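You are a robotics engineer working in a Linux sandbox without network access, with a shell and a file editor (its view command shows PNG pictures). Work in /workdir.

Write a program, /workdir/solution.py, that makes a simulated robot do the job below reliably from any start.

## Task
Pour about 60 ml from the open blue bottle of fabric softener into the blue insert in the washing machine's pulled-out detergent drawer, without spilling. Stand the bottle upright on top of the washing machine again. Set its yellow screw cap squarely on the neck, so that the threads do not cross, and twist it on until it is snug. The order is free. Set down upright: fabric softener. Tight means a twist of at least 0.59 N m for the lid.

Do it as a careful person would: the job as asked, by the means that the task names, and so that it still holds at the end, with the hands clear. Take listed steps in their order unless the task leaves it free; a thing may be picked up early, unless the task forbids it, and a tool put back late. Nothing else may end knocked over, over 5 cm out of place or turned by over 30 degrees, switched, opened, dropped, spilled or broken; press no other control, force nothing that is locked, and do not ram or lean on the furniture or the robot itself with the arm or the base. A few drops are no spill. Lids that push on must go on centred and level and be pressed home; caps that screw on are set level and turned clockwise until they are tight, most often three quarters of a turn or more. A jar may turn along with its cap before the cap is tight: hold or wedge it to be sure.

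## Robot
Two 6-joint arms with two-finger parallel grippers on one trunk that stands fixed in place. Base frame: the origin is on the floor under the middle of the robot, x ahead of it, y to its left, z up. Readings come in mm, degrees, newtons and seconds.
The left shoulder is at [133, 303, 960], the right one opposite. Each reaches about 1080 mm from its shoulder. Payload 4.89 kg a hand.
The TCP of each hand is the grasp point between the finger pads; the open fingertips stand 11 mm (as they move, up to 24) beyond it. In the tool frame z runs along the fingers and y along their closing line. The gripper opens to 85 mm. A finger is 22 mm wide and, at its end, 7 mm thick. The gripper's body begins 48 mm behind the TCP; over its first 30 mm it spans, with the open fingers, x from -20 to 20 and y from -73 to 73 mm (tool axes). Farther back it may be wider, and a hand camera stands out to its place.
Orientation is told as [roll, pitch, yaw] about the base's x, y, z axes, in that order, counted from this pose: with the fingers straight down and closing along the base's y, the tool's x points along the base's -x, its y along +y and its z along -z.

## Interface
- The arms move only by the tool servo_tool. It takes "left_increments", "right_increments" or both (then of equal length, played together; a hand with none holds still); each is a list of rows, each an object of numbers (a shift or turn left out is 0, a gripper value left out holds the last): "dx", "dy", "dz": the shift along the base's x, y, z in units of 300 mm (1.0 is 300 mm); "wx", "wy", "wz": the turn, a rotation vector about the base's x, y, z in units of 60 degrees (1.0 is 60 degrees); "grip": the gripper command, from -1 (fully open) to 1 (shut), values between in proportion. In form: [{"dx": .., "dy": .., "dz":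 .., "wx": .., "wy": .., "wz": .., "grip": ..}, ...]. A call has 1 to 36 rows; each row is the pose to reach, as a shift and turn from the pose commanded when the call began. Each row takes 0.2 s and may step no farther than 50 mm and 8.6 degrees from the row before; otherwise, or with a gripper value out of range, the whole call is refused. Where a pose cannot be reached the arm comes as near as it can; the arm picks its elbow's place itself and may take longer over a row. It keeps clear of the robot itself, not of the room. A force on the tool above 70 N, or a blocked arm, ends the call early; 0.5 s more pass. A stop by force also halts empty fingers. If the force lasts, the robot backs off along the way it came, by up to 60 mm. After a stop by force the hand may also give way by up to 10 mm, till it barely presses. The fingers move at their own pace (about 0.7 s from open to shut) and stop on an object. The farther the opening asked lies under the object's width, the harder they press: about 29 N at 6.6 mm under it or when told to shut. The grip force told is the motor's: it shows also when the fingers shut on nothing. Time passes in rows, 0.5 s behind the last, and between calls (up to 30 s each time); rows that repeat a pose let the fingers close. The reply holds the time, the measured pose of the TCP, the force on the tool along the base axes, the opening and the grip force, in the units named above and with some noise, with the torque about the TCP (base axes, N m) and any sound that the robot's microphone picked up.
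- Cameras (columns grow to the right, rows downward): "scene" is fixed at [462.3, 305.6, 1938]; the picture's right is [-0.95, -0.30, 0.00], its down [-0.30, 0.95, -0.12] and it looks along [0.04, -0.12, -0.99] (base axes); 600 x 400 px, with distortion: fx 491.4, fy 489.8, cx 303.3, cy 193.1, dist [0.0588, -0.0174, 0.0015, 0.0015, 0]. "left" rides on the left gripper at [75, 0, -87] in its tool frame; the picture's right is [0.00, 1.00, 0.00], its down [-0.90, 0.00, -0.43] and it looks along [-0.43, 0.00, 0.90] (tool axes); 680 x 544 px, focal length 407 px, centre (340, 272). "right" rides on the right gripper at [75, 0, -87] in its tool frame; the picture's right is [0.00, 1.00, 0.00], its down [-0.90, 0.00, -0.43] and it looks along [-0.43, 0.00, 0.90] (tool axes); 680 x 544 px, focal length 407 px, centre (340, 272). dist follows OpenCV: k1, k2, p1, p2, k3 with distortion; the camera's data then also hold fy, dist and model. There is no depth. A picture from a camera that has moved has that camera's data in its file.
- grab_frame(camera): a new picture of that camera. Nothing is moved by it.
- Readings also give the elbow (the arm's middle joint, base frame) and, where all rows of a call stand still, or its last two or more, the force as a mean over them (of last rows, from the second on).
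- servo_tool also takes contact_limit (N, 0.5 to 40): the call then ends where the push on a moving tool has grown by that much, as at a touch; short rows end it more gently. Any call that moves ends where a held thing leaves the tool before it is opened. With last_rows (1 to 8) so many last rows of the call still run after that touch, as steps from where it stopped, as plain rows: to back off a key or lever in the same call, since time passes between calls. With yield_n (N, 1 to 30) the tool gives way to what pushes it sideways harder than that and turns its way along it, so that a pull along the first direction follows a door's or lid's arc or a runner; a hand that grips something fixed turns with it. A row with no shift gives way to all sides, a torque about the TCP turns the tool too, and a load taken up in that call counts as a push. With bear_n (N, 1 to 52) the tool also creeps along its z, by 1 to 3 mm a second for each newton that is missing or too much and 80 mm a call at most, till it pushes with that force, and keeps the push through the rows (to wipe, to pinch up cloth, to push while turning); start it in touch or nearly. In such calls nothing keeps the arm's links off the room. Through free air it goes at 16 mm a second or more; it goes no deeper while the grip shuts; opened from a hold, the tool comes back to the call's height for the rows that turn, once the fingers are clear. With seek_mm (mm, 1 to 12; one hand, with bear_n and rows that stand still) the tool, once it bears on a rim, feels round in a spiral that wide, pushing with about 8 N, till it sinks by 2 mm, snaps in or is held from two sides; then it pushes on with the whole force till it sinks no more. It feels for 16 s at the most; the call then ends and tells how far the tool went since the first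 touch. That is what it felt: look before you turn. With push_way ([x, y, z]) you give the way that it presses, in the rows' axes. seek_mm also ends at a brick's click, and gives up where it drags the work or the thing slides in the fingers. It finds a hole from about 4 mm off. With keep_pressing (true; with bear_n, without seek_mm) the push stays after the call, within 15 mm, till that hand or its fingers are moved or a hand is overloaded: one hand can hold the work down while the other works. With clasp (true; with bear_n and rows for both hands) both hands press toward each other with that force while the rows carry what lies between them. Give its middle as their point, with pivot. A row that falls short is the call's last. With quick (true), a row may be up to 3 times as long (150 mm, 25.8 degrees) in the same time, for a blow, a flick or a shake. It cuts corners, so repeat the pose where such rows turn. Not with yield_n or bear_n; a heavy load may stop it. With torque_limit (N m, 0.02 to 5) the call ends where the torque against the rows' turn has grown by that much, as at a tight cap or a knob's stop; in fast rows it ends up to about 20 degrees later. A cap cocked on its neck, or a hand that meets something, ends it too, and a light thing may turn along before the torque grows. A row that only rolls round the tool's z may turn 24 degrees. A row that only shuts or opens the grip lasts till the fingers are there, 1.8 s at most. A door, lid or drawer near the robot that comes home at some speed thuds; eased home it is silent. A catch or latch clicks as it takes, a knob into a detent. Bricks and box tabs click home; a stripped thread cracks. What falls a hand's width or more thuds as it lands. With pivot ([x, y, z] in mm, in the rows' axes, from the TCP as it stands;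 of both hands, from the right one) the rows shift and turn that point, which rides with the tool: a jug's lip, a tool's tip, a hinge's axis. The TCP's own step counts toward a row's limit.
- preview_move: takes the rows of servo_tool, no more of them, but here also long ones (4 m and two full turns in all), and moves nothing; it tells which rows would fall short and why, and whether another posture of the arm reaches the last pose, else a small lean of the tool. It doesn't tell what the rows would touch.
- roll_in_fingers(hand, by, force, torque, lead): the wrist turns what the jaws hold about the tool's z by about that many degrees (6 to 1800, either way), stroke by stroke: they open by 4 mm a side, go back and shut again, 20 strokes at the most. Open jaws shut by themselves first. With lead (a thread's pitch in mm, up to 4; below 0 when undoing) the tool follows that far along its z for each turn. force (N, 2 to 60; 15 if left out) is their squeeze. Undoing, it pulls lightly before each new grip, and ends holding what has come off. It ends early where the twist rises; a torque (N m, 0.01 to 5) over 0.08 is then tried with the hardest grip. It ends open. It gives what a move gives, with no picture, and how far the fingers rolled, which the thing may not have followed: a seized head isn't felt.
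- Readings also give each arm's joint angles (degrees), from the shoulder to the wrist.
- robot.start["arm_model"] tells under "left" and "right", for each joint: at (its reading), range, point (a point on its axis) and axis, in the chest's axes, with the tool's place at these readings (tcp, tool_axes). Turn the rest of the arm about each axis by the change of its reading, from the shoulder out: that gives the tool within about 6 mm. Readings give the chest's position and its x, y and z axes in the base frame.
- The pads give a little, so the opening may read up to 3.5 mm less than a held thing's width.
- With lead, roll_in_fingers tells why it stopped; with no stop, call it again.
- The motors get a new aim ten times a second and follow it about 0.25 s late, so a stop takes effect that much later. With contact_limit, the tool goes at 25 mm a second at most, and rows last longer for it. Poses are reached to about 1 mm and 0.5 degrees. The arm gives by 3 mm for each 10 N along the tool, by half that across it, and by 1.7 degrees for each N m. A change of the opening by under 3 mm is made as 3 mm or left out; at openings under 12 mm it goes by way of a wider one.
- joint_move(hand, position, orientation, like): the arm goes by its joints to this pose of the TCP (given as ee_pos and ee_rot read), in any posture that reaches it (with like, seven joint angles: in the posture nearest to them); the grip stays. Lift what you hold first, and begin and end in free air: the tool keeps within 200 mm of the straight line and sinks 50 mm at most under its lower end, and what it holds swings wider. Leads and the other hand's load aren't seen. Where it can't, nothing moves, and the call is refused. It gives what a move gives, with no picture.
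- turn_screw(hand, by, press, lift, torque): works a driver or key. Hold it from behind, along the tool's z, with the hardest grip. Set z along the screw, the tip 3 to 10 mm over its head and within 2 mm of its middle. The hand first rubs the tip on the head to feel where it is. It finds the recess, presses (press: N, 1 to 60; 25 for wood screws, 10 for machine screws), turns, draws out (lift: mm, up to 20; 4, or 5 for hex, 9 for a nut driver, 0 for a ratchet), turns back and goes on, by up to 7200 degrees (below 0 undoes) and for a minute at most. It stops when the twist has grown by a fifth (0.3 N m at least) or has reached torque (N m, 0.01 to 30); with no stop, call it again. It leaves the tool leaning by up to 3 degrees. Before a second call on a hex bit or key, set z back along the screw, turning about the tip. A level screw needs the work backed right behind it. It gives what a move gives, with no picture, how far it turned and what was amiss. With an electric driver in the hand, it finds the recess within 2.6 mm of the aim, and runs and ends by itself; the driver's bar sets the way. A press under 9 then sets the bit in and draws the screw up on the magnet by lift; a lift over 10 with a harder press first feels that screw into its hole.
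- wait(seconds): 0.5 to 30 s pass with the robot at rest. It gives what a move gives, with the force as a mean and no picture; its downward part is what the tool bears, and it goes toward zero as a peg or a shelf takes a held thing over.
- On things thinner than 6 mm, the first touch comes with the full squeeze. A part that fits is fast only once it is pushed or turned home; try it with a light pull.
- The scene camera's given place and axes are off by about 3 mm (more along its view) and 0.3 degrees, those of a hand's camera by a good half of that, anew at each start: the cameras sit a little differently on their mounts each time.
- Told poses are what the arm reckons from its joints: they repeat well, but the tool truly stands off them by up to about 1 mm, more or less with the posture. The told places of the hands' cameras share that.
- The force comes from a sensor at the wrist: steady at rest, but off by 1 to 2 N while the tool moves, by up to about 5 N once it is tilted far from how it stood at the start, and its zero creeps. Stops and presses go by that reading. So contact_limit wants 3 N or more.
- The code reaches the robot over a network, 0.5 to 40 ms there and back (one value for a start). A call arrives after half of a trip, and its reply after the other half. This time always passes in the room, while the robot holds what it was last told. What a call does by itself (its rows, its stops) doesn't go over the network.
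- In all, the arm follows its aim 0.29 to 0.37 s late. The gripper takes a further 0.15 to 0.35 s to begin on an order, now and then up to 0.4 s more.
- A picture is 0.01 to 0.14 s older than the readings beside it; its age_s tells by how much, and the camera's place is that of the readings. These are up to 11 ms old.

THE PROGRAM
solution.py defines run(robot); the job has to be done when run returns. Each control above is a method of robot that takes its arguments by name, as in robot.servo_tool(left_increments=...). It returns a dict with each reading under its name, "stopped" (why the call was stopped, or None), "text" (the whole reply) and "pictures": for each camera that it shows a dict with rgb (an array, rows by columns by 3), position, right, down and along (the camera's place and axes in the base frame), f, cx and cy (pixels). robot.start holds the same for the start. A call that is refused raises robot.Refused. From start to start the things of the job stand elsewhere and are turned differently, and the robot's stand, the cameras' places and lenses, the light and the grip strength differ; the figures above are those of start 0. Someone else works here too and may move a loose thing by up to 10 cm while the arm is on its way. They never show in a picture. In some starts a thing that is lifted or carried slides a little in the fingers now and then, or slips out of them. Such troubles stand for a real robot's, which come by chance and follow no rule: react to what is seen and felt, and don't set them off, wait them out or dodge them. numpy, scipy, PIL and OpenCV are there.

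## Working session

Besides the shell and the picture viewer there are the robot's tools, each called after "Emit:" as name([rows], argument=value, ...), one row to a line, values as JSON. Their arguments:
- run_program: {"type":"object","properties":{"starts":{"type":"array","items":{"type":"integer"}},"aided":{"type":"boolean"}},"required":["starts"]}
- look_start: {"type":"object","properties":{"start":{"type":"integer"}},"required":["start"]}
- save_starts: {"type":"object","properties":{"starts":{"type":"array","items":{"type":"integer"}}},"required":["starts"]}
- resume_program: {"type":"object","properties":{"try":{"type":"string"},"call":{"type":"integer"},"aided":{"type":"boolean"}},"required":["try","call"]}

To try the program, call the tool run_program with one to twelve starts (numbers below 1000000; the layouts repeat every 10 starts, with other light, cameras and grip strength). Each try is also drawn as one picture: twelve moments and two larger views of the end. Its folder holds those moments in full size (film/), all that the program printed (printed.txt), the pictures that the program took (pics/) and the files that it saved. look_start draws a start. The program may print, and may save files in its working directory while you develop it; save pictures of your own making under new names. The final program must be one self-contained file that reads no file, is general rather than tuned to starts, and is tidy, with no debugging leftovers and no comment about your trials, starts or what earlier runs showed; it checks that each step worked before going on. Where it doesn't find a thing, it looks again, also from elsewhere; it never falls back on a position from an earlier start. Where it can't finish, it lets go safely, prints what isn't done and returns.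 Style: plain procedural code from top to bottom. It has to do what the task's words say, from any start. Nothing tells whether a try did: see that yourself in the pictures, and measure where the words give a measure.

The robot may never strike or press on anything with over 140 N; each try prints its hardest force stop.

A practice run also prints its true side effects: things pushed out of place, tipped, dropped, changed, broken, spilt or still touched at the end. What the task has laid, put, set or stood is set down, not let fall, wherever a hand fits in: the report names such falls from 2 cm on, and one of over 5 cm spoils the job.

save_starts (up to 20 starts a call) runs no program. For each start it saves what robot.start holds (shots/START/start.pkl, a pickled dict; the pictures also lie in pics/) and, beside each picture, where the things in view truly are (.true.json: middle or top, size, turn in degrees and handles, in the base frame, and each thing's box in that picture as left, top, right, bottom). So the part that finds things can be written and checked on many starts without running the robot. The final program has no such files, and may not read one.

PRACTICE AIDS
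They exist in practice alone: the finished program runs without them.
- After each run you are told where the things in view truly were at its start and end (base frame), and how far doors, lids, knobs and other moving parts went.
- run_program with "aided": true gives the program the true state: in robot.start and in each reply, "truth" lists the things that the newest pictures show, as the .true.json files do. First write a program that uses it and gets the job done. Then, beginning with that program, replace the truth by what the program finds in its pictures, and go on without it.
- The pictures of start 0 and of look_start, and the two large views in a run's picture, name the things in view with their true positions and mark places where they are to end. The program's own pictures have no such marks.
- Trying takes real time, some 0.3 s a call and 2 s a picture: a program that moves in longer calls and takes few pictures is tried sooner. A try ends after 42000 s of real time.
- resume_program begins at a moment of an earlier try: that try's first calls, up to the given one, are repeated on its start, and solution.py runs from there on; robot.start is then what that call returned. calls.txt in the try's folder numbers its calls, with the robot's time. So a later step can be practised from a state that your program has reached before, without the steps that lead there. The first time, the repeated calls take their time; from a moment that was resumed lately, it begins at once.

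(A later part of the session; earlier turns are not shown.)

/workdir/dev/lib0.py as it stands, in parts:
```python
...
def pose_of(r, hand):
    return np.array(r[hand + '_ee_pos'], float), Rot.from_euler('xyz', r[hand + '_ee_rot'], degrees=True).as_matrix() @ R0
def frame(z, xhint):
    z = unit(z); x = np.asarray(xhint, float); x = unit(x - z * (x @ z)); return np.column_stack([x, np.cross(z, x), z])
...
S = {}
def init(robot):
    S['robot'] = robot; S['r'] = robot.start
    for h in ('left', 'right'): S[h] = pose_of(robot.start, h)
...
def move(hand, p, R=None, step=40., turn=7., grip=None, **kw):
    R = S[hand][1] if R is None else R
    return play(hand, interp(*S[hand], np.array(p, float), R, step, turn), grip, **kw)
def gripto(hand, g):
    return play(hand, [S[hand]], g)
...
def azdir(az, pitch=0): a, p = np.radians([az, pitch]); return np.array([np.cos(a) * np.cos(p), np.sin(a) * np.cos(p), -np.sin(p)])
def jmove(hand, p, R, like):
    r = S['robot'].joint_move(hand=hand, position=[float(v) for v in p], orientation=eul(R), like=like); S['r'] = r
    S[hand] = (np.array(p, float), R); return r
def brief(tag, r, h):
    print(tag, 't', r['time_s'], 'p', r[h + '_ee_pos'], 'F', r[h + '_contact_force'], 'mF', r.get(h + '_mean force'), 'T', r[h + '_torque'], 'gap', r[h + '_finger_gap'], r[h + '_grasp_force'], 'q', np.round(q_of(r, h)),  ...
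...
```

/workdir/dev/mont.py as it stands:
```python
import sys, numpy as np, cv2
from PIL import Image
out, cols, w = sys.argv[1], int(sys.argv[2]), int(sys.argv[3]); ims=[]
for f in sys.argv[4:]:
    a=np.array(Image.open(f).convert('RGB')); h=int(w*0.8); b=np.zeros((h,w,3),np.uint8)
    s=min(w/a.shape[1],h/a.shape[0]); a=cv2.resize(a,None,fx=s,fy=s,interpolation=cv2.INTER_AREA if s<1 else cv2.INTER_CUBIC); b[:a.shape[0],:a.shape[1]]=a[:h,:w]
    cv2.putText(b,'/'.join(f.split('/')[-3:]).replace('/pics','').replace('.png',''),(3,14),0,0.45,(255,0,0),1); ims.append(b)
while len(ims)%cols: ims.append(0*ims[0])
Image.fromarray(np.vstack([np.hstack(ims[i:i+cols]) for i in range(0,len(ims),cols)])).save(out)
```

View /workdir/dev/a.png

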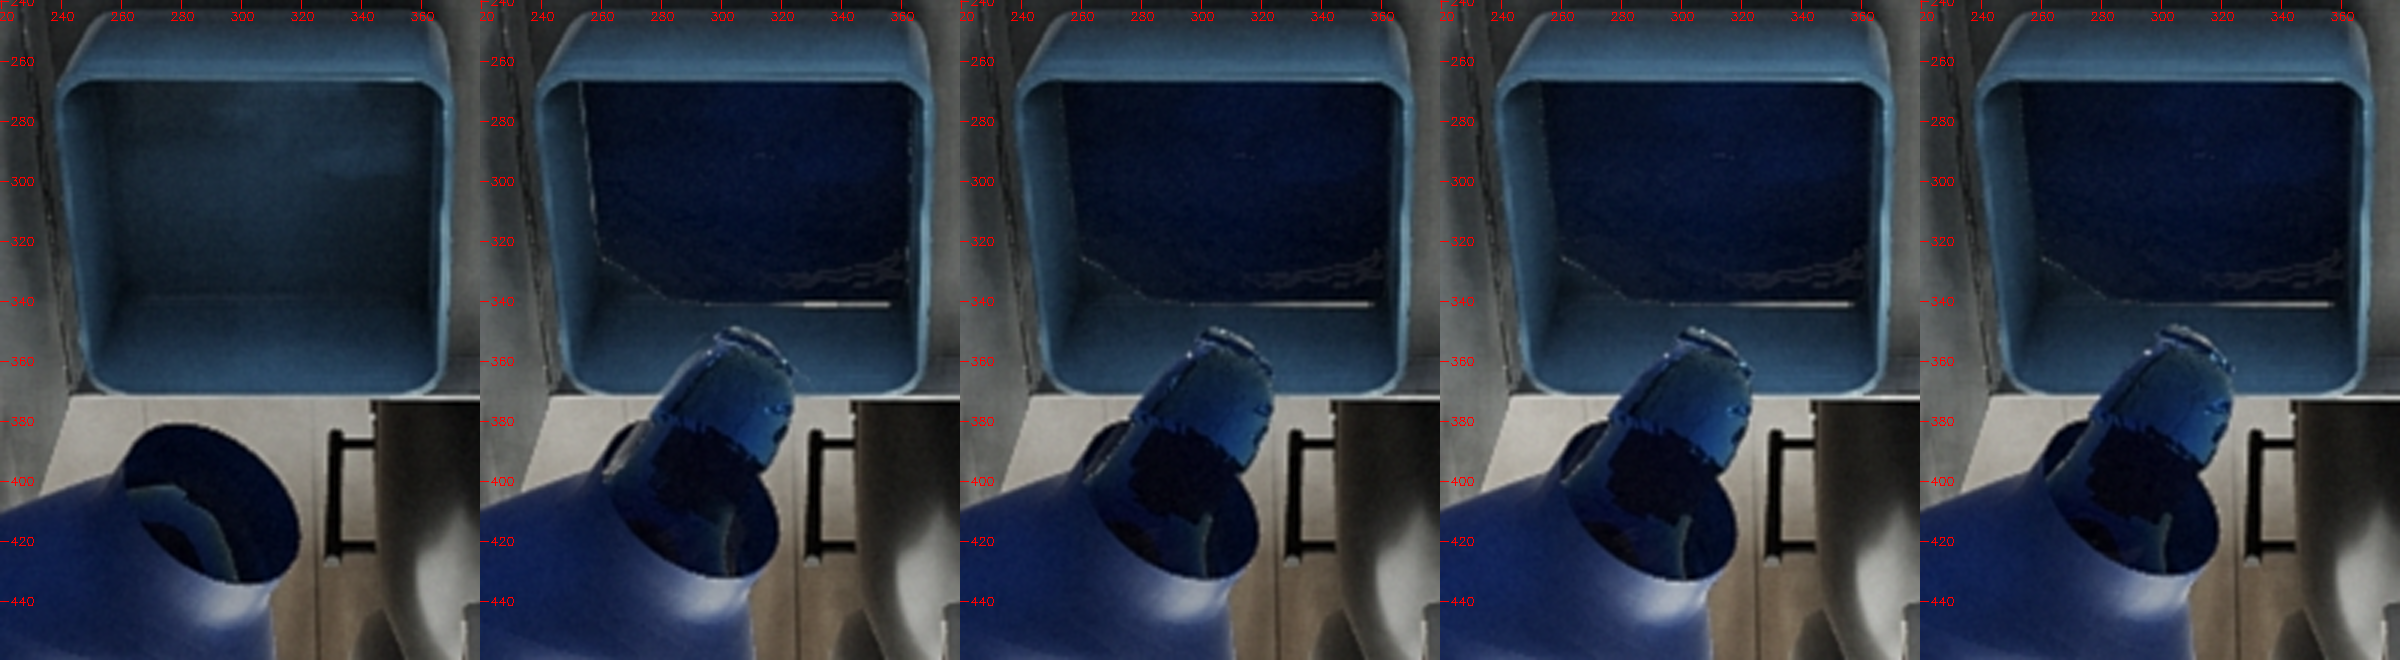

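```bash
cd /workdir; cat > dev/e5.py <<'E'
def extra(r): return [l for l in r['text'].split('\n') if not l.startswith(('left', 'right', 'time', 'chest'))]
def tr(robot, cam='right'):
    g = robot.grab_frame(camera=cam)
    print('   truth', [(t['name'], t['centre'], t.get('yaw'), t.get('tilt')) for t in g['truth'] if t['name'] in ('lid', 'fabric softener')])
def run(robot):
    init(robot)
    c = np.array([568., 220, 850]); cap = np.array([800., 220, 850]); up = np.array([0, 0, 1.])
    az = 80
    R = frame(azdir(az), [0, 0, 1])
    brief('jm', jmove('right', c - azdir(az) * 200 + 300 * up, R, [30, 10, 0, 95, 40, -50, 0]), 'right')
    brief('pre', move('right', c - azdir(az) * 120 + 84 * up, R), 'right')
    brief('in', move('right', c + 84 * up - azdir(az) * 4, R, step=20), 'right')
    brief('grip', gripto('right', 1), 'right')
    # neck probe
    brief('l', move('left', c + 380 * up), 'left'); tr(robot, 'left')
    for h in (275, 262, 250, 240):
        brief('l', move('left', c + h * up, contact_limit=6), 'left')
        brief('neck %d' % h, gripto('left', 1), 'left')
        gripto('left', -0.7)
    brief('l', move('left', c + 380 * up, grip=-1), 'left')
    brief('l', move('left', cap + 300 * up), 'left')
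    brief('l', move('left', cap + 110 * up), 'left'); tr(robot, 'left')
    brief('l', move('left', cap + 30 * up, step=20), 'left'); tr(robot, 'left')
    brief('cap', gripto('left', 1), 'left'); tr(robot, 'left')
    brief('l', move('left', cap + 330 * up), 'left')
    brief('l', move('left', c + 330 * up), 'left'); tr(robot, 'left')
    brief('l', move('left', c + 303 * up), 'left')
    for k in range(3):
        r = move('left', c + 245 * up, step=3, contact_limit=6); brief('down', r, 'left')
        if r['stopped']: break
    brief('w', robot.wait(seconds=0.5), 'left'); tr(robot, 'left'); tr(robot, 'right')
    for k in range(3):
        r = robot.roll_in_fingers(hand='left', by=360, force=15, torque=0.75, lead=3); print(r['text']); tr(robot, 'left')
        if 'twist' in r['text']: break
E
cat dev/lib0.py dev/e5.py > solution.py
```

```text
(no output)
```

Emit:
run_program(starts=[1], aided=true)

```text
start 1: the program ran to its end; ended at 80 s after 40 calls; force stops 0; side effects: fabric softener is still touched; picture: runs/008_start1/film.png
truly, at the start (base frame, mm): fabric softener middle [568.0, 220.0, 981.0], turned -100.0 degrees; detergent insert middle [454.0, -8.0, 766.0], turned 0.0 degrees; washing machine top top [640.0, 310.0, 850.0], turned -90.0 degrees; gall soap bottle cap middle [672.0, 410.0, 1019.0], turned -90.0 degrees; gall soap bottle middle [672.0, 410.0, 938.0], turned -90.0 degrees
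truly, at the end (base frame, mm): fabric softener middle [569.0, 220.0, 982.0], turned -100.0 degrees; detergent insert middle [454.0, -8.0, 766.0], turned 0.0 degrees; washing machine top top [640.0, 310.0, 850.0], turned -90.0 degrees; lid middle [569.0, 220.0, 1102.0], turned 109.0 degrees; gall soap bottle middle [672.0, 410.0, 938.0], turned -90.0 degrees; washing machine programme dial middle [633.0, 68.0, 779.0], turned to 0.0 degrees (shut 0.0, open 300.0); gall soap bottle cap middle [672.0, 410.0, 1019.0], turned -90.0 degrees; washing machine detergent drawer middle [454.0, -33.0, 763.0], slid to 170.0 (shut 0.0, open 170.0)
truly, parts that move: washing machine programme dial turns from 0 (shut) to 300 (open) degrees: 0 at the start, 0 to 0 on the way, 0 at the end; washing machine detergent drawer slides from 0 (shut) to 170 (open) mm: 170 at the start, 170 to 170 on the way, 170 at the end; washing machine start key slides from 0 (shut) to 2 (open) mm: -0 at the start, -0 to -0 on the way, -0 at the end; washing machine power key slides from 0 (shut) to 2 (open) mm: -0 at the start, -0 to -0 on the way, -0 at the end; washing machine door turns from 0 (shut) to 125 (open) degrees: 0 at the start, 0 to 0 on the way, 0 at the end; tumble dryer programme dial turns from 0 (shut) to 210 (open) degrees: 0 at the start, 0 to 0 on the way, 0 at the end
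elbow: [94.9, 407.9, 1383.0]
right_ee_pos: [566.8, 215.5, 934.7]
right_ee_rot: [73.4, 89.6, -26.4]
right_contact_force: [-0.6, 1.4, 1.5]
right_mean force: [-0.64, 1.24, 1.44]
right_torque: [-0.16, -0.14, -0.05]
right_finger_gap: 60.9
right_grasp_force: 30.3
right_joint angles: [27.8, 42.4, 0.0, 85.1, 37.3, -37.6, -0.6]
right_elbow: [310.0, -280.0, 1274.0]
chest position: [0.0, 0.2, 960.1]
chest axes: [[1.0, 0.0, 0.0], [0.0, 1.0, 0.0], [0.0, 0.0, 1.0]]
fingers rolled: 160.0
strokes: 2
stopped: the grip shut on nothing
   truth [('fabric softener', [569.0, 220.0, 982.0], -100.0, 0), ('lid', [569.0, 220.0, 1102.0], 109.0, 0)]
time_s: 77.7
left_ee_pos: [567.2, 219.6, 1144.0]
left_ee_rot: [0.3, -0.2, 19.9]
left_contact_force: [0.0, -0.6, 1.5]
left_mean force: [0.06, -0.61, 1.37]
left_torque: [0.09, -0.03, -0.02]
left_finger_gap: 0.0
left_grasp_force: 23.6
left_joint angles: [7.5, 4.9, 0.0, 84.7, 89.7, 90.4, 27.4]
left_elbow: [94.9, 407.9, 1383.0]
right_ee_pos: [566.8, 215.5, 934.7]
right_ee_rot: [74.0, 89.6, -25.8]
right_contact_force: [-0.7, 1.2, 1.7]
right_mean force: [-0.62, 1.37, 1.4]
right_torque: [-0.18, -0.13, -0.06]
right_finger_gap: 60.9
right_grasp_force: 30.5
right_joint angles: [27.8, 42.4, 0.0, 85.1, 37.3, -37.6, -0.6]
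right_elbow: [310.0, -280.0, 1274.0]
chest position: [0.0, 0.2, 960.1]
chest axes: [[1.0, 0.0, 0.0], [0.0, 1.0, 0.0], [0.0, 0.0, 1.0]]
fingers rolled: 0.0
strokes: 0
stopped: the jaws are shut, and hold nothing
   truth [('fabric softener', [569.0, 220.0, 982.0], -100.0, 0), ('lid', [569.0, 220.0, 1102.0], 109.0, 0)]
time_s: 79.9
left_ee_pos: [567.2, 219.7, 1144.0]
left_ee_rot: [0.3, -0.2, 19.9]
left_contact_force: [-0.1, -0.6, 1.4]
left_mean force: [0.06, -0.61, 1.4]
left_torque: [0.09, -0.05, 0.0]
left_finger_gap: 0.0
left_grasp_force: 23.8
left_joint angles: [7.5, 4.9, 0.0, 84.7, 89.7, 90.4, 27.4]
left_elbow: [94.9, 407.9, 1383.0]
right_ee_pos: [566.8, 215.5, 934.7]
right_ee_rot: [74.8, 89.6, -25.0]
right_contact_force: [-0.4, 1.4, 1.2]
right_mean force: [-0.59, 1.37, 1.38]
right_torque: [-0.11, -0.15, -0.04]
right_finger_gap: 60.9
right_grasp_force: 29.9
right_joint angles: [27.8, 42.4, 0.0, 85.1, 37.3, -37.6, -0.6]
right_elbow: [310.0, -280.0, 1274.0]
chest position: [0.0, 0.2, 960.1]
chest axes: [[1.0, 0.0, 0.0], [0.0, 1.0, 0.0], [0.0, 0.0, 1.0]]
fingers rolled: 0.0
strokes: 0
stopped: the jaws are shut, and hold nothing
   truth [('fabric softener', [569.0, 220.0, 982.0], -100.0, 0), ('lid', [569.0, 220.0, 1102.0], 109.0, 0)]
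```

```bash
cd /workdir; R=$(ls -d runs/* | tail -1); cut -c1-330 $R/printed.txt | grep -v -e "^chest" -e elbow; python3 dev/mont.py dev/a.png 3 680 $(ls $R/pics/*.png | grep -v 000_ | head -9)
```

```text
jm t 3.1 p [533.4, 22.9, 1150.2] F [-0.5, 1.4, 0.8] mF None T [-0.18, -0.04, -0.13] gap 85.0 0.3 q [  9.  12.  97.  19. -19.  -0.] None []
pre t 5.0 p [547.8, 101.8, 934.1] F [-0.3, 1.2, 0.8] mF None T [-0.17, -0.05, -0.09] gap 85.0 0.0 q [ 18.  34. 102.  46. -28.  -0.] None []
in t 6.8 p [567.1, 215.5, 934.6] F [-0.7, -1.6, 2.5] mF None T [-0.21, -0.04, -0.11] gap 85.0 0.0 q [ 28.  42.  85.  37. -38.  -0.] None []
grip t 9.0 p [566.9, 215.5, 934.6] F [-0.1, 1.1, 0.1] mF [-0.13, 1.06, 0.42] T [-0.05, -0.07, -0.02] gap 60.9 30.2 q [ 28.  42.  85.  37. -38.  -0.] None []
l t 11.3 p [567.9, 219.6, 1229.9] F [-0.1, 0.1, 0.7] mF None T [-0.01, -0.02, -0.02] gap 85.0 0.0 q [ 7.  6. 70. 77. 90.  7.] None []
   truth [('fabric softener', [569.0, 221.0, 982.0], -100.0, 0), ('lid', [800.0, 220.0, 868.0], -90.0, 0)]
l t 16.2 p [568.3, 219.6, 1125.1] F [-0.8, -0.4, 0.5] mF None T [0.05, -0.13, 0.0] gap 85.0 0.1 q [ 7.  5. 87. 92. 90.  7.] None []
neck 275 t 18.6 p [568.1, 220.2, 1125.5] F [-0.7, 1.1, 0.4] mF [-0.6, 0.64, 0.58] T [-0.06, -0.09, -0.06] gap 42.7 29.4 q [ 7.  5. 87. 92. 90.  7.] None []
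l t 21.1 p [568.2, 220.0, 1111.9] F [0.4, -0.3, 0.6] mF None T [0.04, 0.05, 0.02] gap 72.4 0.0 q [ 7.  5. 89. 94. 90.  7.] None []
neck 262 t 23.3 p [568.2, 220.3, 1112.1] F [-0.3, 0.4, 0.9] mF [0.1, 0.07, 0.66] T [-0.02, 0.0, 0.04] gap 42.3 28.9 q [ 7.  5. 89. 94. 90.  7.] None []
l t 25.9 p [567.5, 219.9, 1100.2] F [-0.3, -0.3, 0.9] mF None T [0.04, -0.07, 0.0] gap 72.4 0.1 q [ 7.  5. 91. 96. 90.  7.] None []
neck 250 t 28.1 p [567.7, 220.3, 1100.2] F [-0.1, 0.2, 0.8] mF [-0.44, 0.05, 0.86] T [0.02, -0.08, 0.02] gap 42.3 29.3 q [ 7.  5. 91. 96. 90.  7.] None []
l t 30.7 p [567.7, 220.3, 1090.0] F [-0.4, -0.2, 0.6] mF None T [0.0, -0.07, 0.02] gap 72.4 0.1 q [ 7.  5. 92. 98. 90.  7.] None []
neck 240 t 32.9 p [567.8, 220.4, 1090.1] F [-0.3, -0.4, 1.0] mF [-0.23, -0.45, 0.78] T [0.16, -0.06, 0.0] gap 45.8 30.1 q [ 7.  5. 92. 98. 90.  7.] None []
l t 35.9 p [567.9, 219.9, 1230.2] F [-0.4, 0.6, 0.7] mF None T [-0.09, -0.05, -0.01] gap 85.0 0.0 q [ 7.  6. 70. 77. 90.  7.] None []
l t 38.0 p [800.0, 220.2, 1149.3] F [0.7, -0.5, 0.7] mF None T [0.06, 0.08, 0.0] gap 85.0 0.0 q [ 5. 41. 33. 74. 90.  5.] None []
l t 39.8 p [799.9, 220.0, 959.8] F [-0.2, -0.3, 0.3] mF None T [0.05, -0.04, 0.02] gap 85.0 0.2 q [  5.  40.  63. 103.  90.   5.] None []
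   truth [('fabric softener', [569.0, 220.0, 981.0], -100.0, 0), ('lid', [800.0, 220.0, 868.0], -90.0, 0)]
l t 41.3 p [800.0, 219.9, 880.2] F [0.3, -0.2, 0.2] mF None T [0.03, 0.03, 0.01] gap 85.0 0.1 q [  5.  43.  69. 112.  90.   5.] None []
   truth [('fabric softener', [569.0, 220.0, 981.0], -100.0, 0), ('lid', [800.0, 220.0, 868.0], -90.0, 0)]
cap t 43.5 p [800.0, 219.9, 880.3] F [0.0, -0.2, 0.7] mF [0.12, -0.23, 0.78] T [0.04, 0.01, 0.02] gap 49.7 29.9 q [  5.  43.  69. 112.  90.   5.] None []
   truth [('fabric softener', [569.0, 221.0, 981.0], -100.0, 0), ('lid', [800.0, 220.0, 868.0], -90.0, 0)]
l t 45.9 p [799.2, 219.6, 1179.2] F [0.3, 0.3, 0.3] mF None T [-0.06, 0.03, -0.02] gap 49.7 30.0 q [ 5. 44. 23. 67. 90.  5.] None []
l t 47.8 p [568.1, 219.8, 1179.5] F [0.5, -0.3, 0.4] mF None T [0.04, 0.04, 0.0] gap 49.7 30.0 q [ 7.  5. 79. 84. 90.  7.] None []
   truth [('fabric softener', [569.0, 221.0, 982.0], -100.0, 0), ('lid', [568.0, 220.0, 1167.0], -90.0, 0)]
l t 48.7 p [568.2, 219.7, 1153.3] F [-1.0, 0.4, 0.3] mF None T [-0.06, -0.15, 0.01] gap 49.7 30.0 q [ 7.  5. 83. 88. 90.  7.] None []
STOP time_s: 50.5
left_ee_pos: [568.1, 219.8, 1143.2]
left_ee_rot: [0.1, -0.1, 0.0]
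left_contact_force: [-0.5, 0.0, 1.6]
left_torque: [0.03, -0.11, 0.0]
left_finger_gap: 49.7
left_grasp_force: 30.7
left_joint angles: [7.4, 5.0, 0.0, 84.7, 89.8, 90.1, 7.4]
right_ee_pos: [566.9, 215.4, 934.6]
right_ee_rot: [68.5, 89.7, -31.3]
right_contact_force: [-0.5, 0.5, 0.6]
right_torque: [-0.05, -0.07, -0.04]
right_finger_gap: 60.9
right_grasp_force: 30.7
right_joint angles: [27.8, 42.4, 0.0, 85.1, 37.4, -37.6, -0.4]
left joints allow a turn about the tool's z of: [180.0, -160.0]
stopped in row 6 (left hand): the force on the tool changed by as much as was asked; the commanded pose now lies on the row's line, as far along as the tool got
down t 50.5 p [568.1, 219.8, 1143.2] F [-0.5, 0.0, 1.6] mF None T [0.03, -0.11, 0.0] gap 49.7 30.7 q [ 7.  5. 85. 90. 90.  7.] stopped in row 6 (left hand): the force on the tool changed by as much as was asked; the commanded pose now lies on the row's line, as far along as the tool got ["stopped in row 6 (left hand): the force 
w t 51.5 p [568.1, 219.8, 1143.2] F [-0.5, -0.3, 1.2] mF [-0.52, -0.01, 1.35] T [0.06, -0.09, 0.0] gap 49.7 29.8 q [ 7.  5. 85. 90. 90.  7.] None []
   truth [('fabric softener', [569.0, 220.0, 981.0], -100.0, 0), ('lid', [568.0, 220.0, 1131.0], -90.0, 0)]
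   truth [('fabric softener', [569.0, 220.0, 981.0], -100.0, 0), ('lid', [568.0, 220.0, 1131.0], -90.0, 0)]
time_s: 75.5
left_ee_pos: [567.2, 219.6, 1144.0]
left_ee_rot: [0.3, -0.2, 19.9]
left_contact_force: [0.0, -0.5, 1.3]
left_mean force: [0.08, -0.59, 1.38]
left_torque: [0.07, -0.02, -0.01]
left_finger_gap: 0.0
left_grasp_force: 23.0
left_joint angles: [7.5, 4.9, 0.0, 84.7, 89.7, 90.4, 27.4]
right_ee_pos: [566.8, 215.5, 934.7]
right_ee_rot: [73.4, 89.6, -26.4]
right_contact_force: [-0.6, 1.4, 1.5]
right_mean force: [-0.64, 1.24, 1.44]
right_torque: [-0.16, -0.14, -0.05]
right_finger_gap: 60.9
right_grasp_force: 30.3
right_joint angles: [27.8, 42.4, 0.0, 85.1, 37.3, -37.6, -0.6]
fingers rolled: 160.0
strokes: 2
stopped: the grip shut on nothing
   truth [('fabric softener', [569.0, 220.0, 982.0], -100.0, 0), ('lid', [569.0, 220.0, 1102.0], 109.0, 0)]
time_s: 77.7
left_ee_pos: [567.2, 219.6, 1144.0]
left_ee_rot: [0.3, -0.2, 19.9]
left_contact_force: [0.0, -0.6, 1.5]
left_mean force: [0.06, -0.61, 1.37]
left_torque: [0.09, -0.03, -0.02]
left_finger_gap: 0.0
left_grasp_force: 23.6
left_joint angles: [7.5, 4.9, 0.0, 84.7, 89.7, 90.4, 27.4]
right_ee_pos: [566.8, 215.5, 934.7]
right_ee_rot: [74.0, 89.6, -25.8]
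right_contact_force: [-0.7, 1.2, 1.7]
right_mean force: [-0.62, 1.37, 1.4]
right_torque: [-0.18, -0.13, -0.06]
right_finger_gap: 60.9
right_grasp_force: 30.5
right_joint angles: [27.8, 42.4, 0.0, 85.1, 37.3, -37.6, -0.6]
fingers rolled: 0.0
strokes: 0
stopped: the jaws are shut, and hold nothing
   truth [('fabric softener', [569.0, 220.0, 982.0], -100.0, 0), ('lid', [569.0, 220.0, 1102.0], 109.0, 0)]
time_s: 79.9
left_ee_pos: [567.2, 219.7, 1144.0]
left_ee_rot: [0.3, -0.2, 19.9]
left_contact_force: [-0.1, -0.6, 1.4]
left_mean force: [0.06, -0.61, 1.4]
left_torque: [0.09, -0.05, 0.0]
left_finger_gap: 0.0
left_grasp_force: 23.8
left_joint angles: [7.5, 4.9, 0.0, 84.7, 89.7, 90.4, 27.4]
right_ee_pos: [566.8, 215.5, 934.7]
right_ee_rot: [74.8, 89.6, -25.0]
right_contact_force: [-0.4, 1.4, 1.2]
right_mean force: [-0.59, 1.37, 1.38]
right_torque: [-0.11, -0.15, -0.04]
right_finger_gap: 60.9
right_grasp_force: 29.9
right_joint angles: [27.8, 42.4, 0.0, 85.1, 37.3, -37.6, -0.6]
fingers rolled: 0.0
strokes: 0
stopped: the jaws are shut, and hold nothing
   truth [('fabric softener', [569.0, 220.0, 982.0], -100.0, 0), ('lid', [569.0, 220.0, 1102.0], 109.0, 0)]
```

View /workdir/dev/a.png

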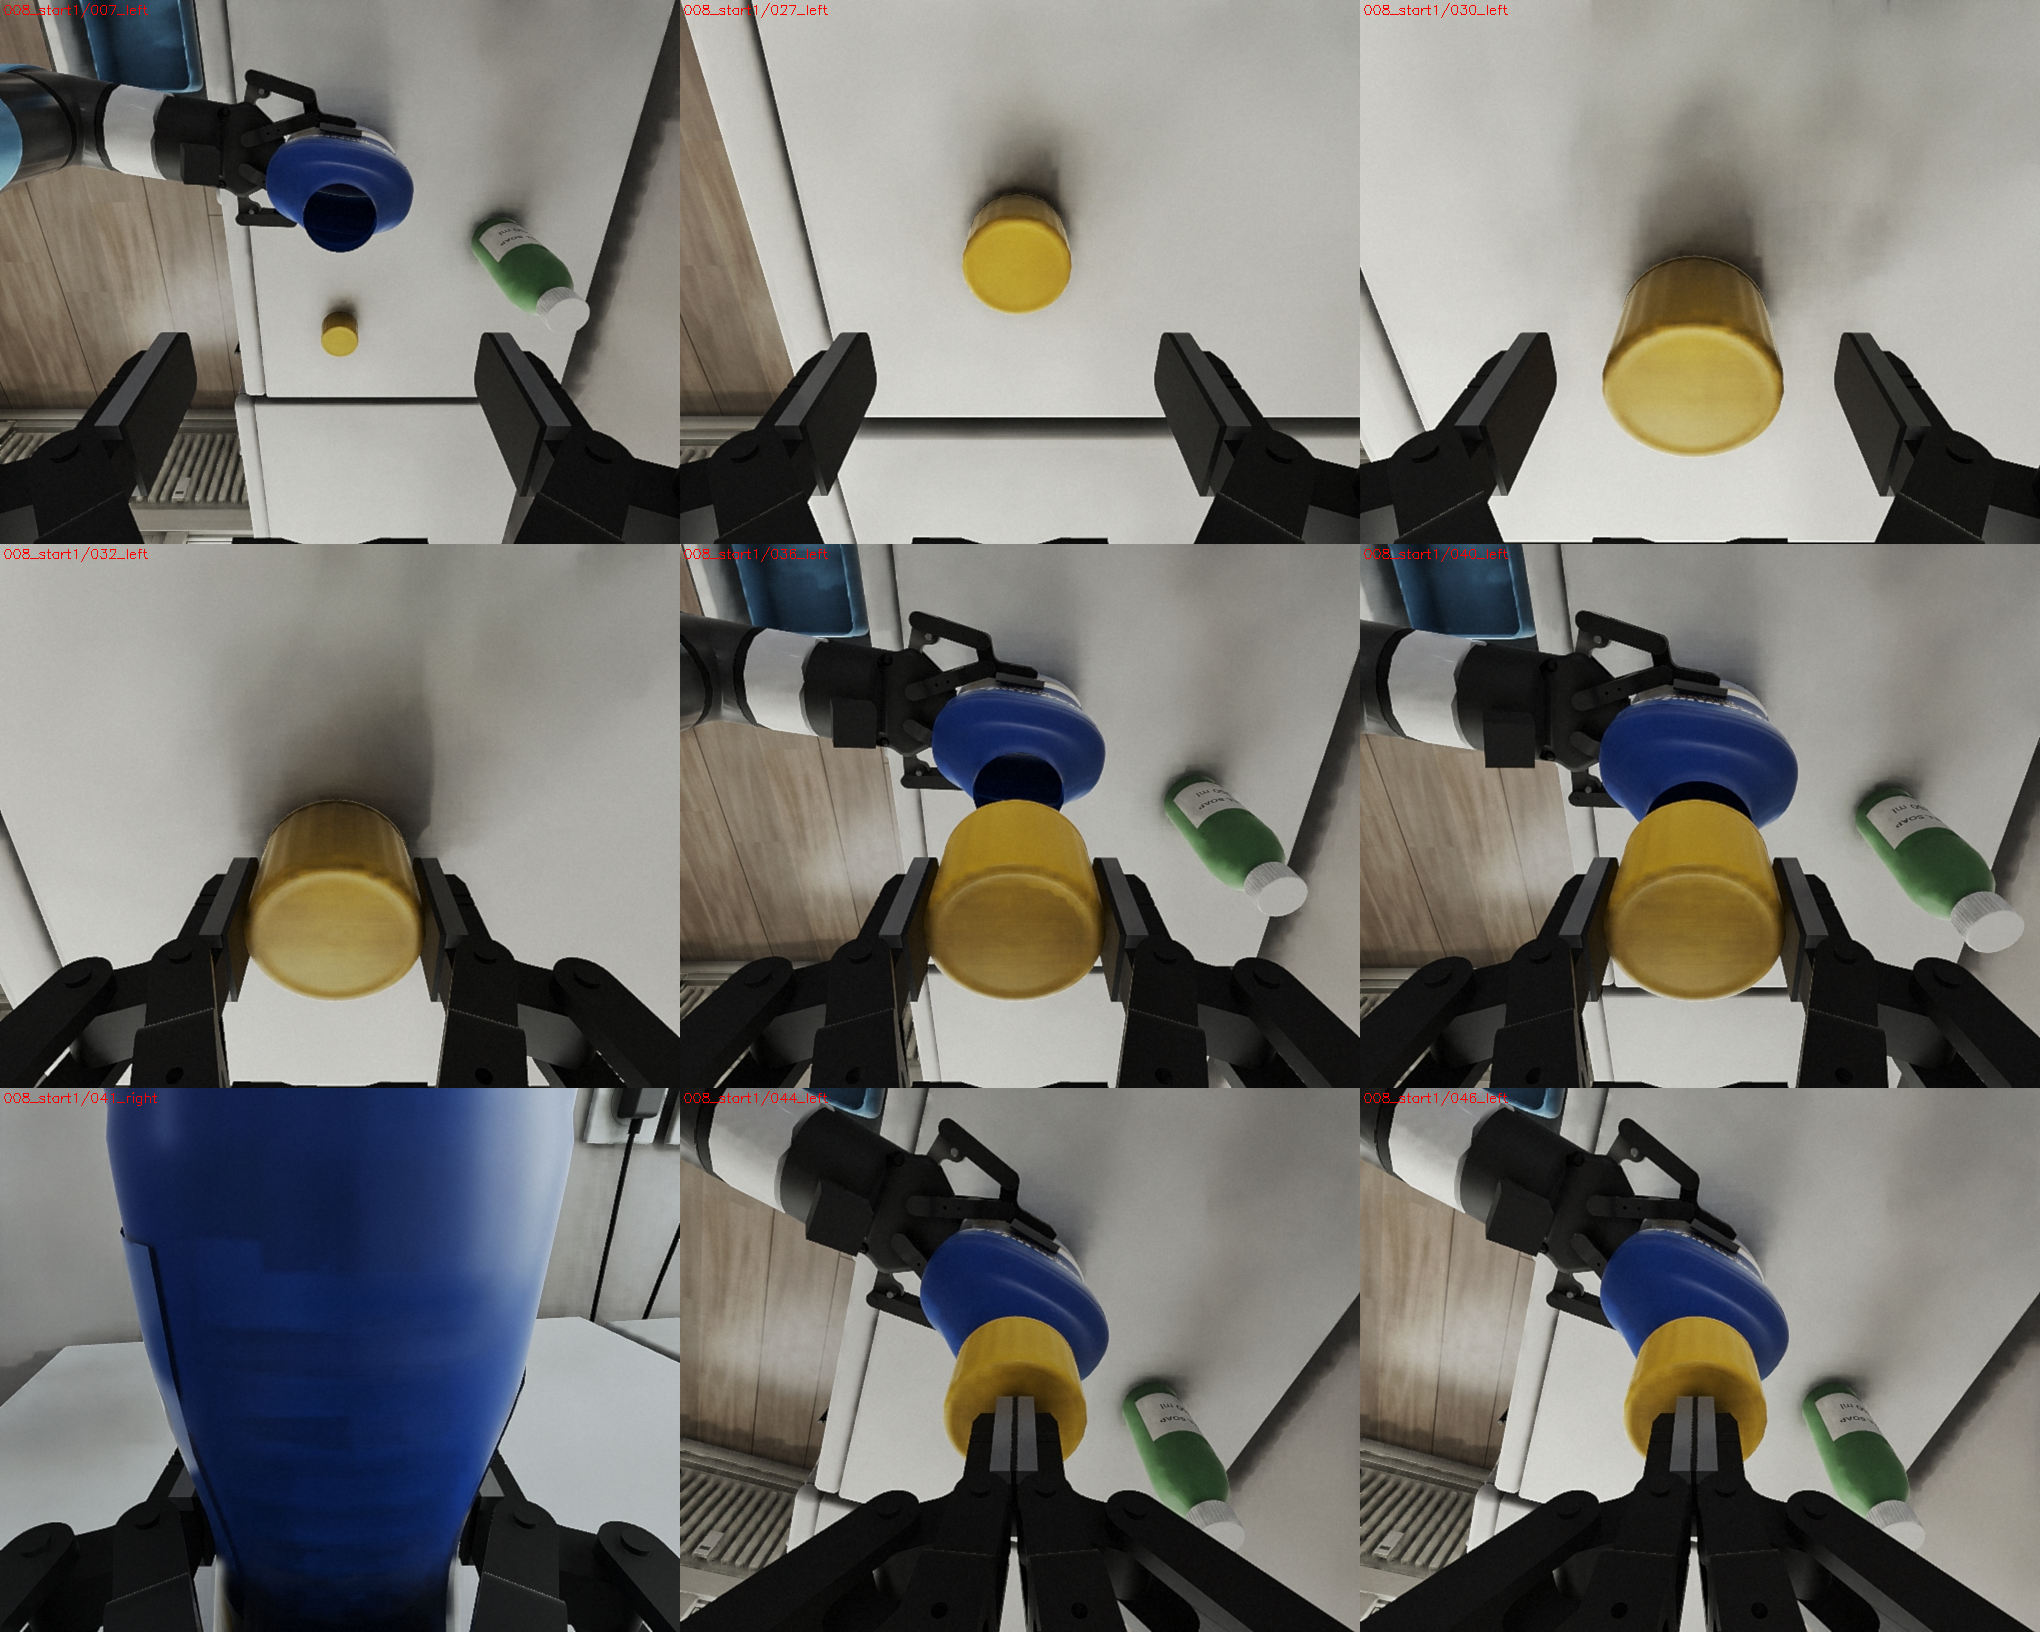

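```bash
cd /workdir; tail -14 runs/008_start1/calls.txt; cat > dev/e6.py <<'E'
def extra(r): return [l for l in r['text'].split('\n') if not l.startswith(('left', 'right', 'time', 'chest'))]
def tr(robot, cam='right'):
    g = robot.grab_frame(camera=cam)
    print('   truth', [(t['name'], t['centre'], t.get('yaw'), t.get('tilt')) for t in g['truth'] if t['name'] in ('lid', 'fabric softener')])
def both(tag, r):
    brief(tag, r, 'left'); print('      rot', r['left_ee_rot'], 'right F', r['right_contact_force'], 'T', r['right_torque'], r['right_ee_pos'])
def run(robot):
    init(robot)
    both('off', move('left', [571, 218.5, 1147]))
    r = robot.servo_tool(left_increments=[{}] * 3, bear_n=8, seek_mm=5); both('seek', r); tr(robot, 'left')
    r = robot.servo_tool(left_increments=[{}] * 6, bear_n=8); both('bear', r); tr(robot, 'left')
    S['left'] = pose_of(r, 'left')
    # turn by hand rows
    for k in range(4):
        rows = [dict(wz=-8 * j / 60) for j in range(1, 6)]
        r = robot.servo_tool(left_increments=rows, bear_n=5, torque_limit=0.3); both('turn', r)
    tr(robot, 'left')
    for k in range(3):
        r = robot.roll_in_fingers(hand='left', by=720, force=25, torque=0.8, lead=3); both('roll', r); tr(robot, 'left')
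        if 'stopped' in r['text']: break
    S['left'] = pose_of(r, 'left')
    both('grip', gripto('left', 1))
    for k in range(4):
        r = robot.servo_tool(left_increments=[dict(wz=-0.5 / 60), dict(wz=-1 / 60), dict(wz=-1 / 60), dict(wz=-1 / 60)]); both('test', r)
        if abs(r['left_torque'][2]) > 0.7: break
    tr(robot, 'left')
E
cat dev/lib0.py dev/e6.py > solution.py
```

```text
27 45.9 s servo_tool
28 47.8 s servo_tool
29 47.8 s grab_frame
30 48.7 s servo_tool
31 50.5 s servo_tool
32 51.5 s wait
33 51.5 s grab_frame
34 51.5 s grab_frame
35 75.5 s roll_in_fingers
36 75.5 s grab_frame
37 77.7 s roll_in_fingers
38 77.7 s grab_frame
39 79.9 s roll_in_fingers
40 79.9 s grab_frame
```

Emit:
resume_program(try="008_start1", call=30, aided=true)

```text
start 1: the program ran to its end; ended at 106 s after 17 calls; force stops 0; side effects: fabric softener is still touched; fabric softener/cap is still touched; picture: runs/009_start1/film.png
truly, at the start (base frame, mm): fabric softener middle [568.0, 220.0, 981.0], turned -100.0 degrees; detergent insert middle [454.0, -8.0, 766.0], turned 0.0 degrees; washing machine top top [640.0, 310.0, 850.0], turned -90.0 degrees; gall soap bottle cap middle [672.0, 410.0, 1019.0], turned -90.0 degrees; gall soap bottle middle [672.0, 410.0, 938.0], turned -90.0 degrees
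truly, at the end (base frame, mm): fabric softener middle [569.0, 221.0, 982.0], turned -106.0 degrees; detergent insert middle [454.0, -8.0, 766.0], turned 0.0 degrees; washing machine top top [640.0, 310.0, 850.0], turned -90.0 degrees; lid middle [569.0, 221.0, 1099.0], turned -6.0 degrees; gall soap bottle middle [672.0, 410.0, 938.0], turned -90.0 degrees; washing machine programme dial middle [633.0, 68.0, 779.0], turned to 0.0 degrees (shut 0.0, open 300.0); gall soap bottle cap middle [672.0, 410.0, 1019.0], turned -90.0 degrees; washing machine detergent drawer middle [454.0, -33.0, 763.0], slid to 170.0 (shut 0.0, open 170.0)
truly, parts that move: washing machine programme dial turns from 0 (shut) to 300 (open) degrees: 0 at the start, 0 to 0 on the way, 0 at the end; washing machine detergent drawer slides from 0 (shut) to 170 (open) mm: 170 at the start, 170 to 170 on the way, 170 at the end; washing machine start key slides from 0 (shut) to 2 (open) mm: -0 at the start, -0 to -0 on the way, -0 at the end; washing machine power key slides from 0 (shut) to 2 (open) mm: -0 at the start, -0 to -0 on the way, -0 at the end; washing machine door turns from 0 (shut) to 125 (open) degrees: 0 at the start, 0 to 0 on the way, 0 at the end; tumble dryer programme dial turns from 0 (shut) to 210 (open) degrees: 0 at the start, 0 to 0 on the way, 0 at the end
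, 934.7]
turn t 68.9 p [569.8, 221.3, 1113.0] F [-1.7, -1.4, 2.5] mF None T [-0.22, 0.1, 0.06] gap 49.7 30.8 q [  7.   6.  88.  94.  90. -72.] None []
      rot [-0.4, 0.4, -79.7] right F [-0.3, 1.7, 0.6] T [-0.12, -0.16, -0.16] [567.1, 216.2, 934.5]
turn t 70.6 p [570.1, 220.9, 1112.6] F [-2.3, -1.9, 7.0] mF None T [-0.04, 0.5, 0.05] gap 49.7 30.2 q [   7.    6.   88.   94.   91. -112.] None []
      rot [-0.7, 0.4, -119.7] right F [0.9, 1.0, 0.3] T [-0.12, -0.12, -0.1] [567.4, 216.2, 934.5]
turn t 72.3 p [569.9, 221.9, 1112.5] F [-2.6, -1.1, 3.0] mF None T [0.13, 0.33, 0.06] gap 49.7 30.4 q [   7.    5.   89.   94.   91. -152.] None []
      rot [-0.4, 0.4, -159.7] right F [0.7, 2.3, 0.6] T [-0.18, -0.05, -0.13] [567.4, 216.4, 934.6]
   truth [('fabric softener', [569.0, 222.0, 982.0], -100.0, 0), ('lid', [570.0, 222.0, 1100.0], 110.0, 0)]
roll t 99.0 p [569.0, 219.7, 1111.9] F [0.8, -0.5, 0.9] mF [0.34, -0.34, 0.65] T [0.09, 0.1, -0.01] gap 73.8 0.2 q [  7.   5.  90.  95.  90. -25.] the twist at the wrist rose to the torque asked for ['fingers rolled: 101.0', 'strokes: 3', 'stopped: the twist at the wrist rose to the torque asked for']
      rot [-0.2, -0.6, -32.2] right F [-0.7, -0.4, 2.0] T [-0.23, -0.13, -0.1] [567.2, 215.9, 935.0]
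   truth [('fabric softener', [569.0, 220.0, 982.0], -105.0, 0), ('lid', [569.0, 220.0, 1099.0], -5.0, 0)]
grip t 101.2 p [569.3, 219.8, 1112.1] F [-0.6, -0.8, 0.8] mF [0.08, -0.69, 0.86] T [0.13, 0.0, -0.01] gap 48.6 30.7 q [  7.   5.  89.  95.  90. -25.] None []
      rot [-0.1, -0.6, -32.2] right F [-0.8, 0.1, 3.5] T [-0.18, 0.0, -0.1] [567.2, 215.9, 935.0]
test t 102.7 p [569.2, 220.0, 1112.1] F [0.5, -0.4, 1.5] mF [0.27, -0.62, 0.97] T [0.14, 0.05, 0.12] gap 48.6 30.3 q [  7.   5.  90.  95.  90. -26.] None []
      rot [-0.1, -0.7, -32.7] right F [-1.6, 1.0, 3.6] T [-0.3, -0.11, -0.2] [567.2, 216.0, 935.0]
test t 104.2 p [569.2, 220.0, 1112.1] F [-0.1, -1.0, 1.0] mF [0.27, -0.96, 1.15] T [0.12, -0.04, 0.57] gap 48.6 30.6 q [  7.   5.  90.  95.  90. -26.] None []
      rot [-0.1, -0.7, -33.3] right F [-1.0, 1.4, 3.4] T [-0.05, 0.03, -0.63] [567.2, 216.0, 934.9]
test t 105.7 p [569.2, 220.0, 1112.0] F [0.5, -0.9, 1.3] mF [0.28, -0.91, 1.07] T [0.15, -0.08, 0.78] gap 48.6 30.8 q [  7.   5.  90.  95.  90. -27.] None []
      rot [0.0, -0.6, -33.7] right F [-2.2, 1.3, 3.1] T [-0.2, -0.12, -0.85] [567.1, 216.1, 934.9]
   truth [('fabric softener', [569.0, 221.0, 982.0], -106.0, 0), ('lid', [569.0, 221.0, 1099.0], -6.0, 0)]
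```

```bash
cd /workdir; R=$(ls -d runs/* | tail -1); cut -c1-630 $R/printed.txt | grep -v -e "^chest" -e elbow; python3 dev/mont.py dev/a.png 3 680 $(ls $R/pics/*.png | grep -v 000_ | head -9)
```

```text
off t 49.6 p [570.9, 218.8, 1146.8] F [-0.1, 0.0, 0.1] mF None T [0.0, -0.03, 0.0] gap 49.7 30.3 q [ 7.  6. 84. 89. 90.  7.] None []
      rot [0.1, -0.1, 0.0] right F [-0.4, 0.7, 0.2] T [-0.07, -0.06, -0.14] [567.0, 215.4, 934.6]
seek t 63.6 p [570.3, 221.0, 1113.8] F [-0.6, -1.0, 1.3] mF [-0.42, -0.7, 6.98] T [0.06, -0.05, 0.0] gap 49.7 30.3 q [ 7.  6. 88. 93. 90.  7.] stopped in row 3 (left hand): it sank and bears again, or is held from two sides; the commanded pose is now the measured one ['the left tool went since the first touch: [-0.6, 2.7, -29.3]', 'stopped in row 3 (left hand): it sank and bears again, or is held from two sides; the commanded pose is now the measured one']
      rot [-0.2, 0.8, 0.1] right F [0.0, 1.0, 2.3] T [-0.19, -0.06, -0.11] [567.2, 215.9, 934.7]
   truth [('fabric softener', [569.0, 221.0, 982.0], -100.0, 0), ('lid', [570.0, 221.0, 1102.0], -90.0, 0)]
bear t 65.5 p [570.2, 220.9, 1113.8] F [-1.5, 0.0, 7.4] mF [-1.43, -0.78, 6.93] T [0.05, -0.02, 0.01] gap 49.7 29.8 q [ 7.  6. 88. 93. 90.  7.] None []
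      rot [-0.2, 0.7, 0.1] right F [0.2, 1.3, 0.6] T [-0.11, -0.05, -0.13] [567.1, 215.9, 934.7]
   truth [('fabric softener', [569.0, 221.0, 982.0], -100.0, 0), ('lid', [570.0, 221.0, 1102.0], -90.0, 0)]
turn t 67.2 p [570.6, 220.9, 1113.4] F [-1.7, -1.6, 4.8] mF None T [0.05, -0.01, 0.05] gap 49.7 30.3 q [  7.   6.  88.  93.  90. -33.] None []
      rot [-0.4, 0.7, -39.7] right F [0.3, 1.5, 0.6] T [-0.13, -0.01, -0.18] [567.3, 215.9, 934.7]
turn t 68.9 p [569.8, 221.3, 1113.0] F [-1.7, -1.4, 2.5] mF None T [-0.22, 0.1, 0.06] gap 49.7 30.8 q [  7.   6.  88.  94.  90. -72.] None []
      rot [-0.4, 0.4, -79.7] right F [-0.3, 1.7, 0.6] T [-0.12, -0.16, -0.16] [567.1, 216.2, 934.5]
turn t 70.6 p [570.1, 220.9, 1112.6] F [-2.3, -1.9, 7.0] mF None T [-0.04, 0.5, 0.05] gap 49.7 30.2 q [   7.    6.   88.   94.   91. -112.] None []
      rot [-0.7, 0.4, -119.7] right F [0.9, 1.0, 0.3] T [-0.12, -0.12, -0.1] [567.4, 216.2, 934.5]
turn t 72.3 p [569.9, 221.9, 1112.5] F [-2.6, -1.1, 3.0] mF None T [0.13, 0.33, 0.06] gap 49.7 30.4 q [   7.    5.   89.   94.   91. -152.] None []
      rot [-0.4, 0.4, -159.7] right F [0.7, 2.3, 0.6] T [-0.18, -0.05, -0.13] [567.4, 216.4, 934.6]
   truth [('fabric softener', [569.0, 222.0, 982.0], -100.0, 0), ('lid', [570.0, 222.0, 1100.0], 110.0, 0)]
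roll t 99.0 p [569.0, 219.7, 1111.9] F [0.8, -0.5, 0.9] mF [0.34, -0.34, 0.65] T [0.09, 0.1, -0.01] gap 73.8 0.2 q [  7.   5.  90.  95.  90. -25.] the twist at the wrist rose to the torque asked for ['fingers rolled: 101.0', 'strokes: 3', 'stopped: the twist at the wrist rose to the torque asked for']
      rot [-0.2, -0.6, -32.2] right F [-0.7, -0.4, 2.0] T [-0.23, -0.13, -0.1] [567.2, 215.9, 935.0]
   truth [('fabric softener', [569.0, 220.0, 982.0], -105.0, 0), ('lid', [569.0, 220.0, 1099.0], -5.0, 0)]
grip t 101.2 p [569.3, 219.8, 1112.1] F [-0.6, -0.8, 0.8] mF [0.08, -0.69, 0.86] T [0.13, 0.0, -0.01] gap 48.6 30.7 q [  7.   5.  89.  95.  90. -25.] None []
      rot [-0.1, -0.6, -32.2] right F [-0.8, 0.1, 3.5] T [-0.18, 0.0, -0.1] [567.2, 215.9, 935.0]
test t 102.7 p [569.2, 220.0, 1112.1] F [0.5, -0.4, 1.5] mF [0.27, -0.62, 0.97] T [0.14, 0.05, 0.12] gap 48.6 30.3 q [  7.   5.  90.  95.  90. -26.] None []
      rot [-0.1, -0.7, -32.7] right F [-1.6, 1.0, 3.6] T [-0.3, -0.11, -0.2] [567.2, 216.0, 935.0]
test t 104.2 p [569.2, 220.0, 1112.1] F [-0.1, -1.0, 1.0] mF [0.27, -0.96, 1.15] T [0.12, -0.04, 0.57] gap 48.6 30.6 q [  7.   5.  90.  95.  90. -26.] None []
      rot [-0.1, -0.7, -33.3] right F [-1.0, 1.4, 3.4] T [-0.05, 0.03, -0.63] [567.2, 216.0, 934.9]
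test t 105.7 p [569.2, 220.0, 1112.0] F [0.5, -0.9, 1.3] mF [0.28, -0.91, 1.07] T [0.15, -0.08, 0.78] gap 48.6 30.8 q [  7.   5.  90.  95.  90. -27.] None []
      rot [0.0, -0.6, -33.7] right F [-2.2, 1.3, 3.1] T [-0.2, -0.12, -0.85] [567.1, 216.1, 934.9]
   truth [('fabric softener', [569.0, 221.0, 982.0], -106.0, 0), ('lid', [569.0, 221.0, 1099.0], -6.0, 0)]
```

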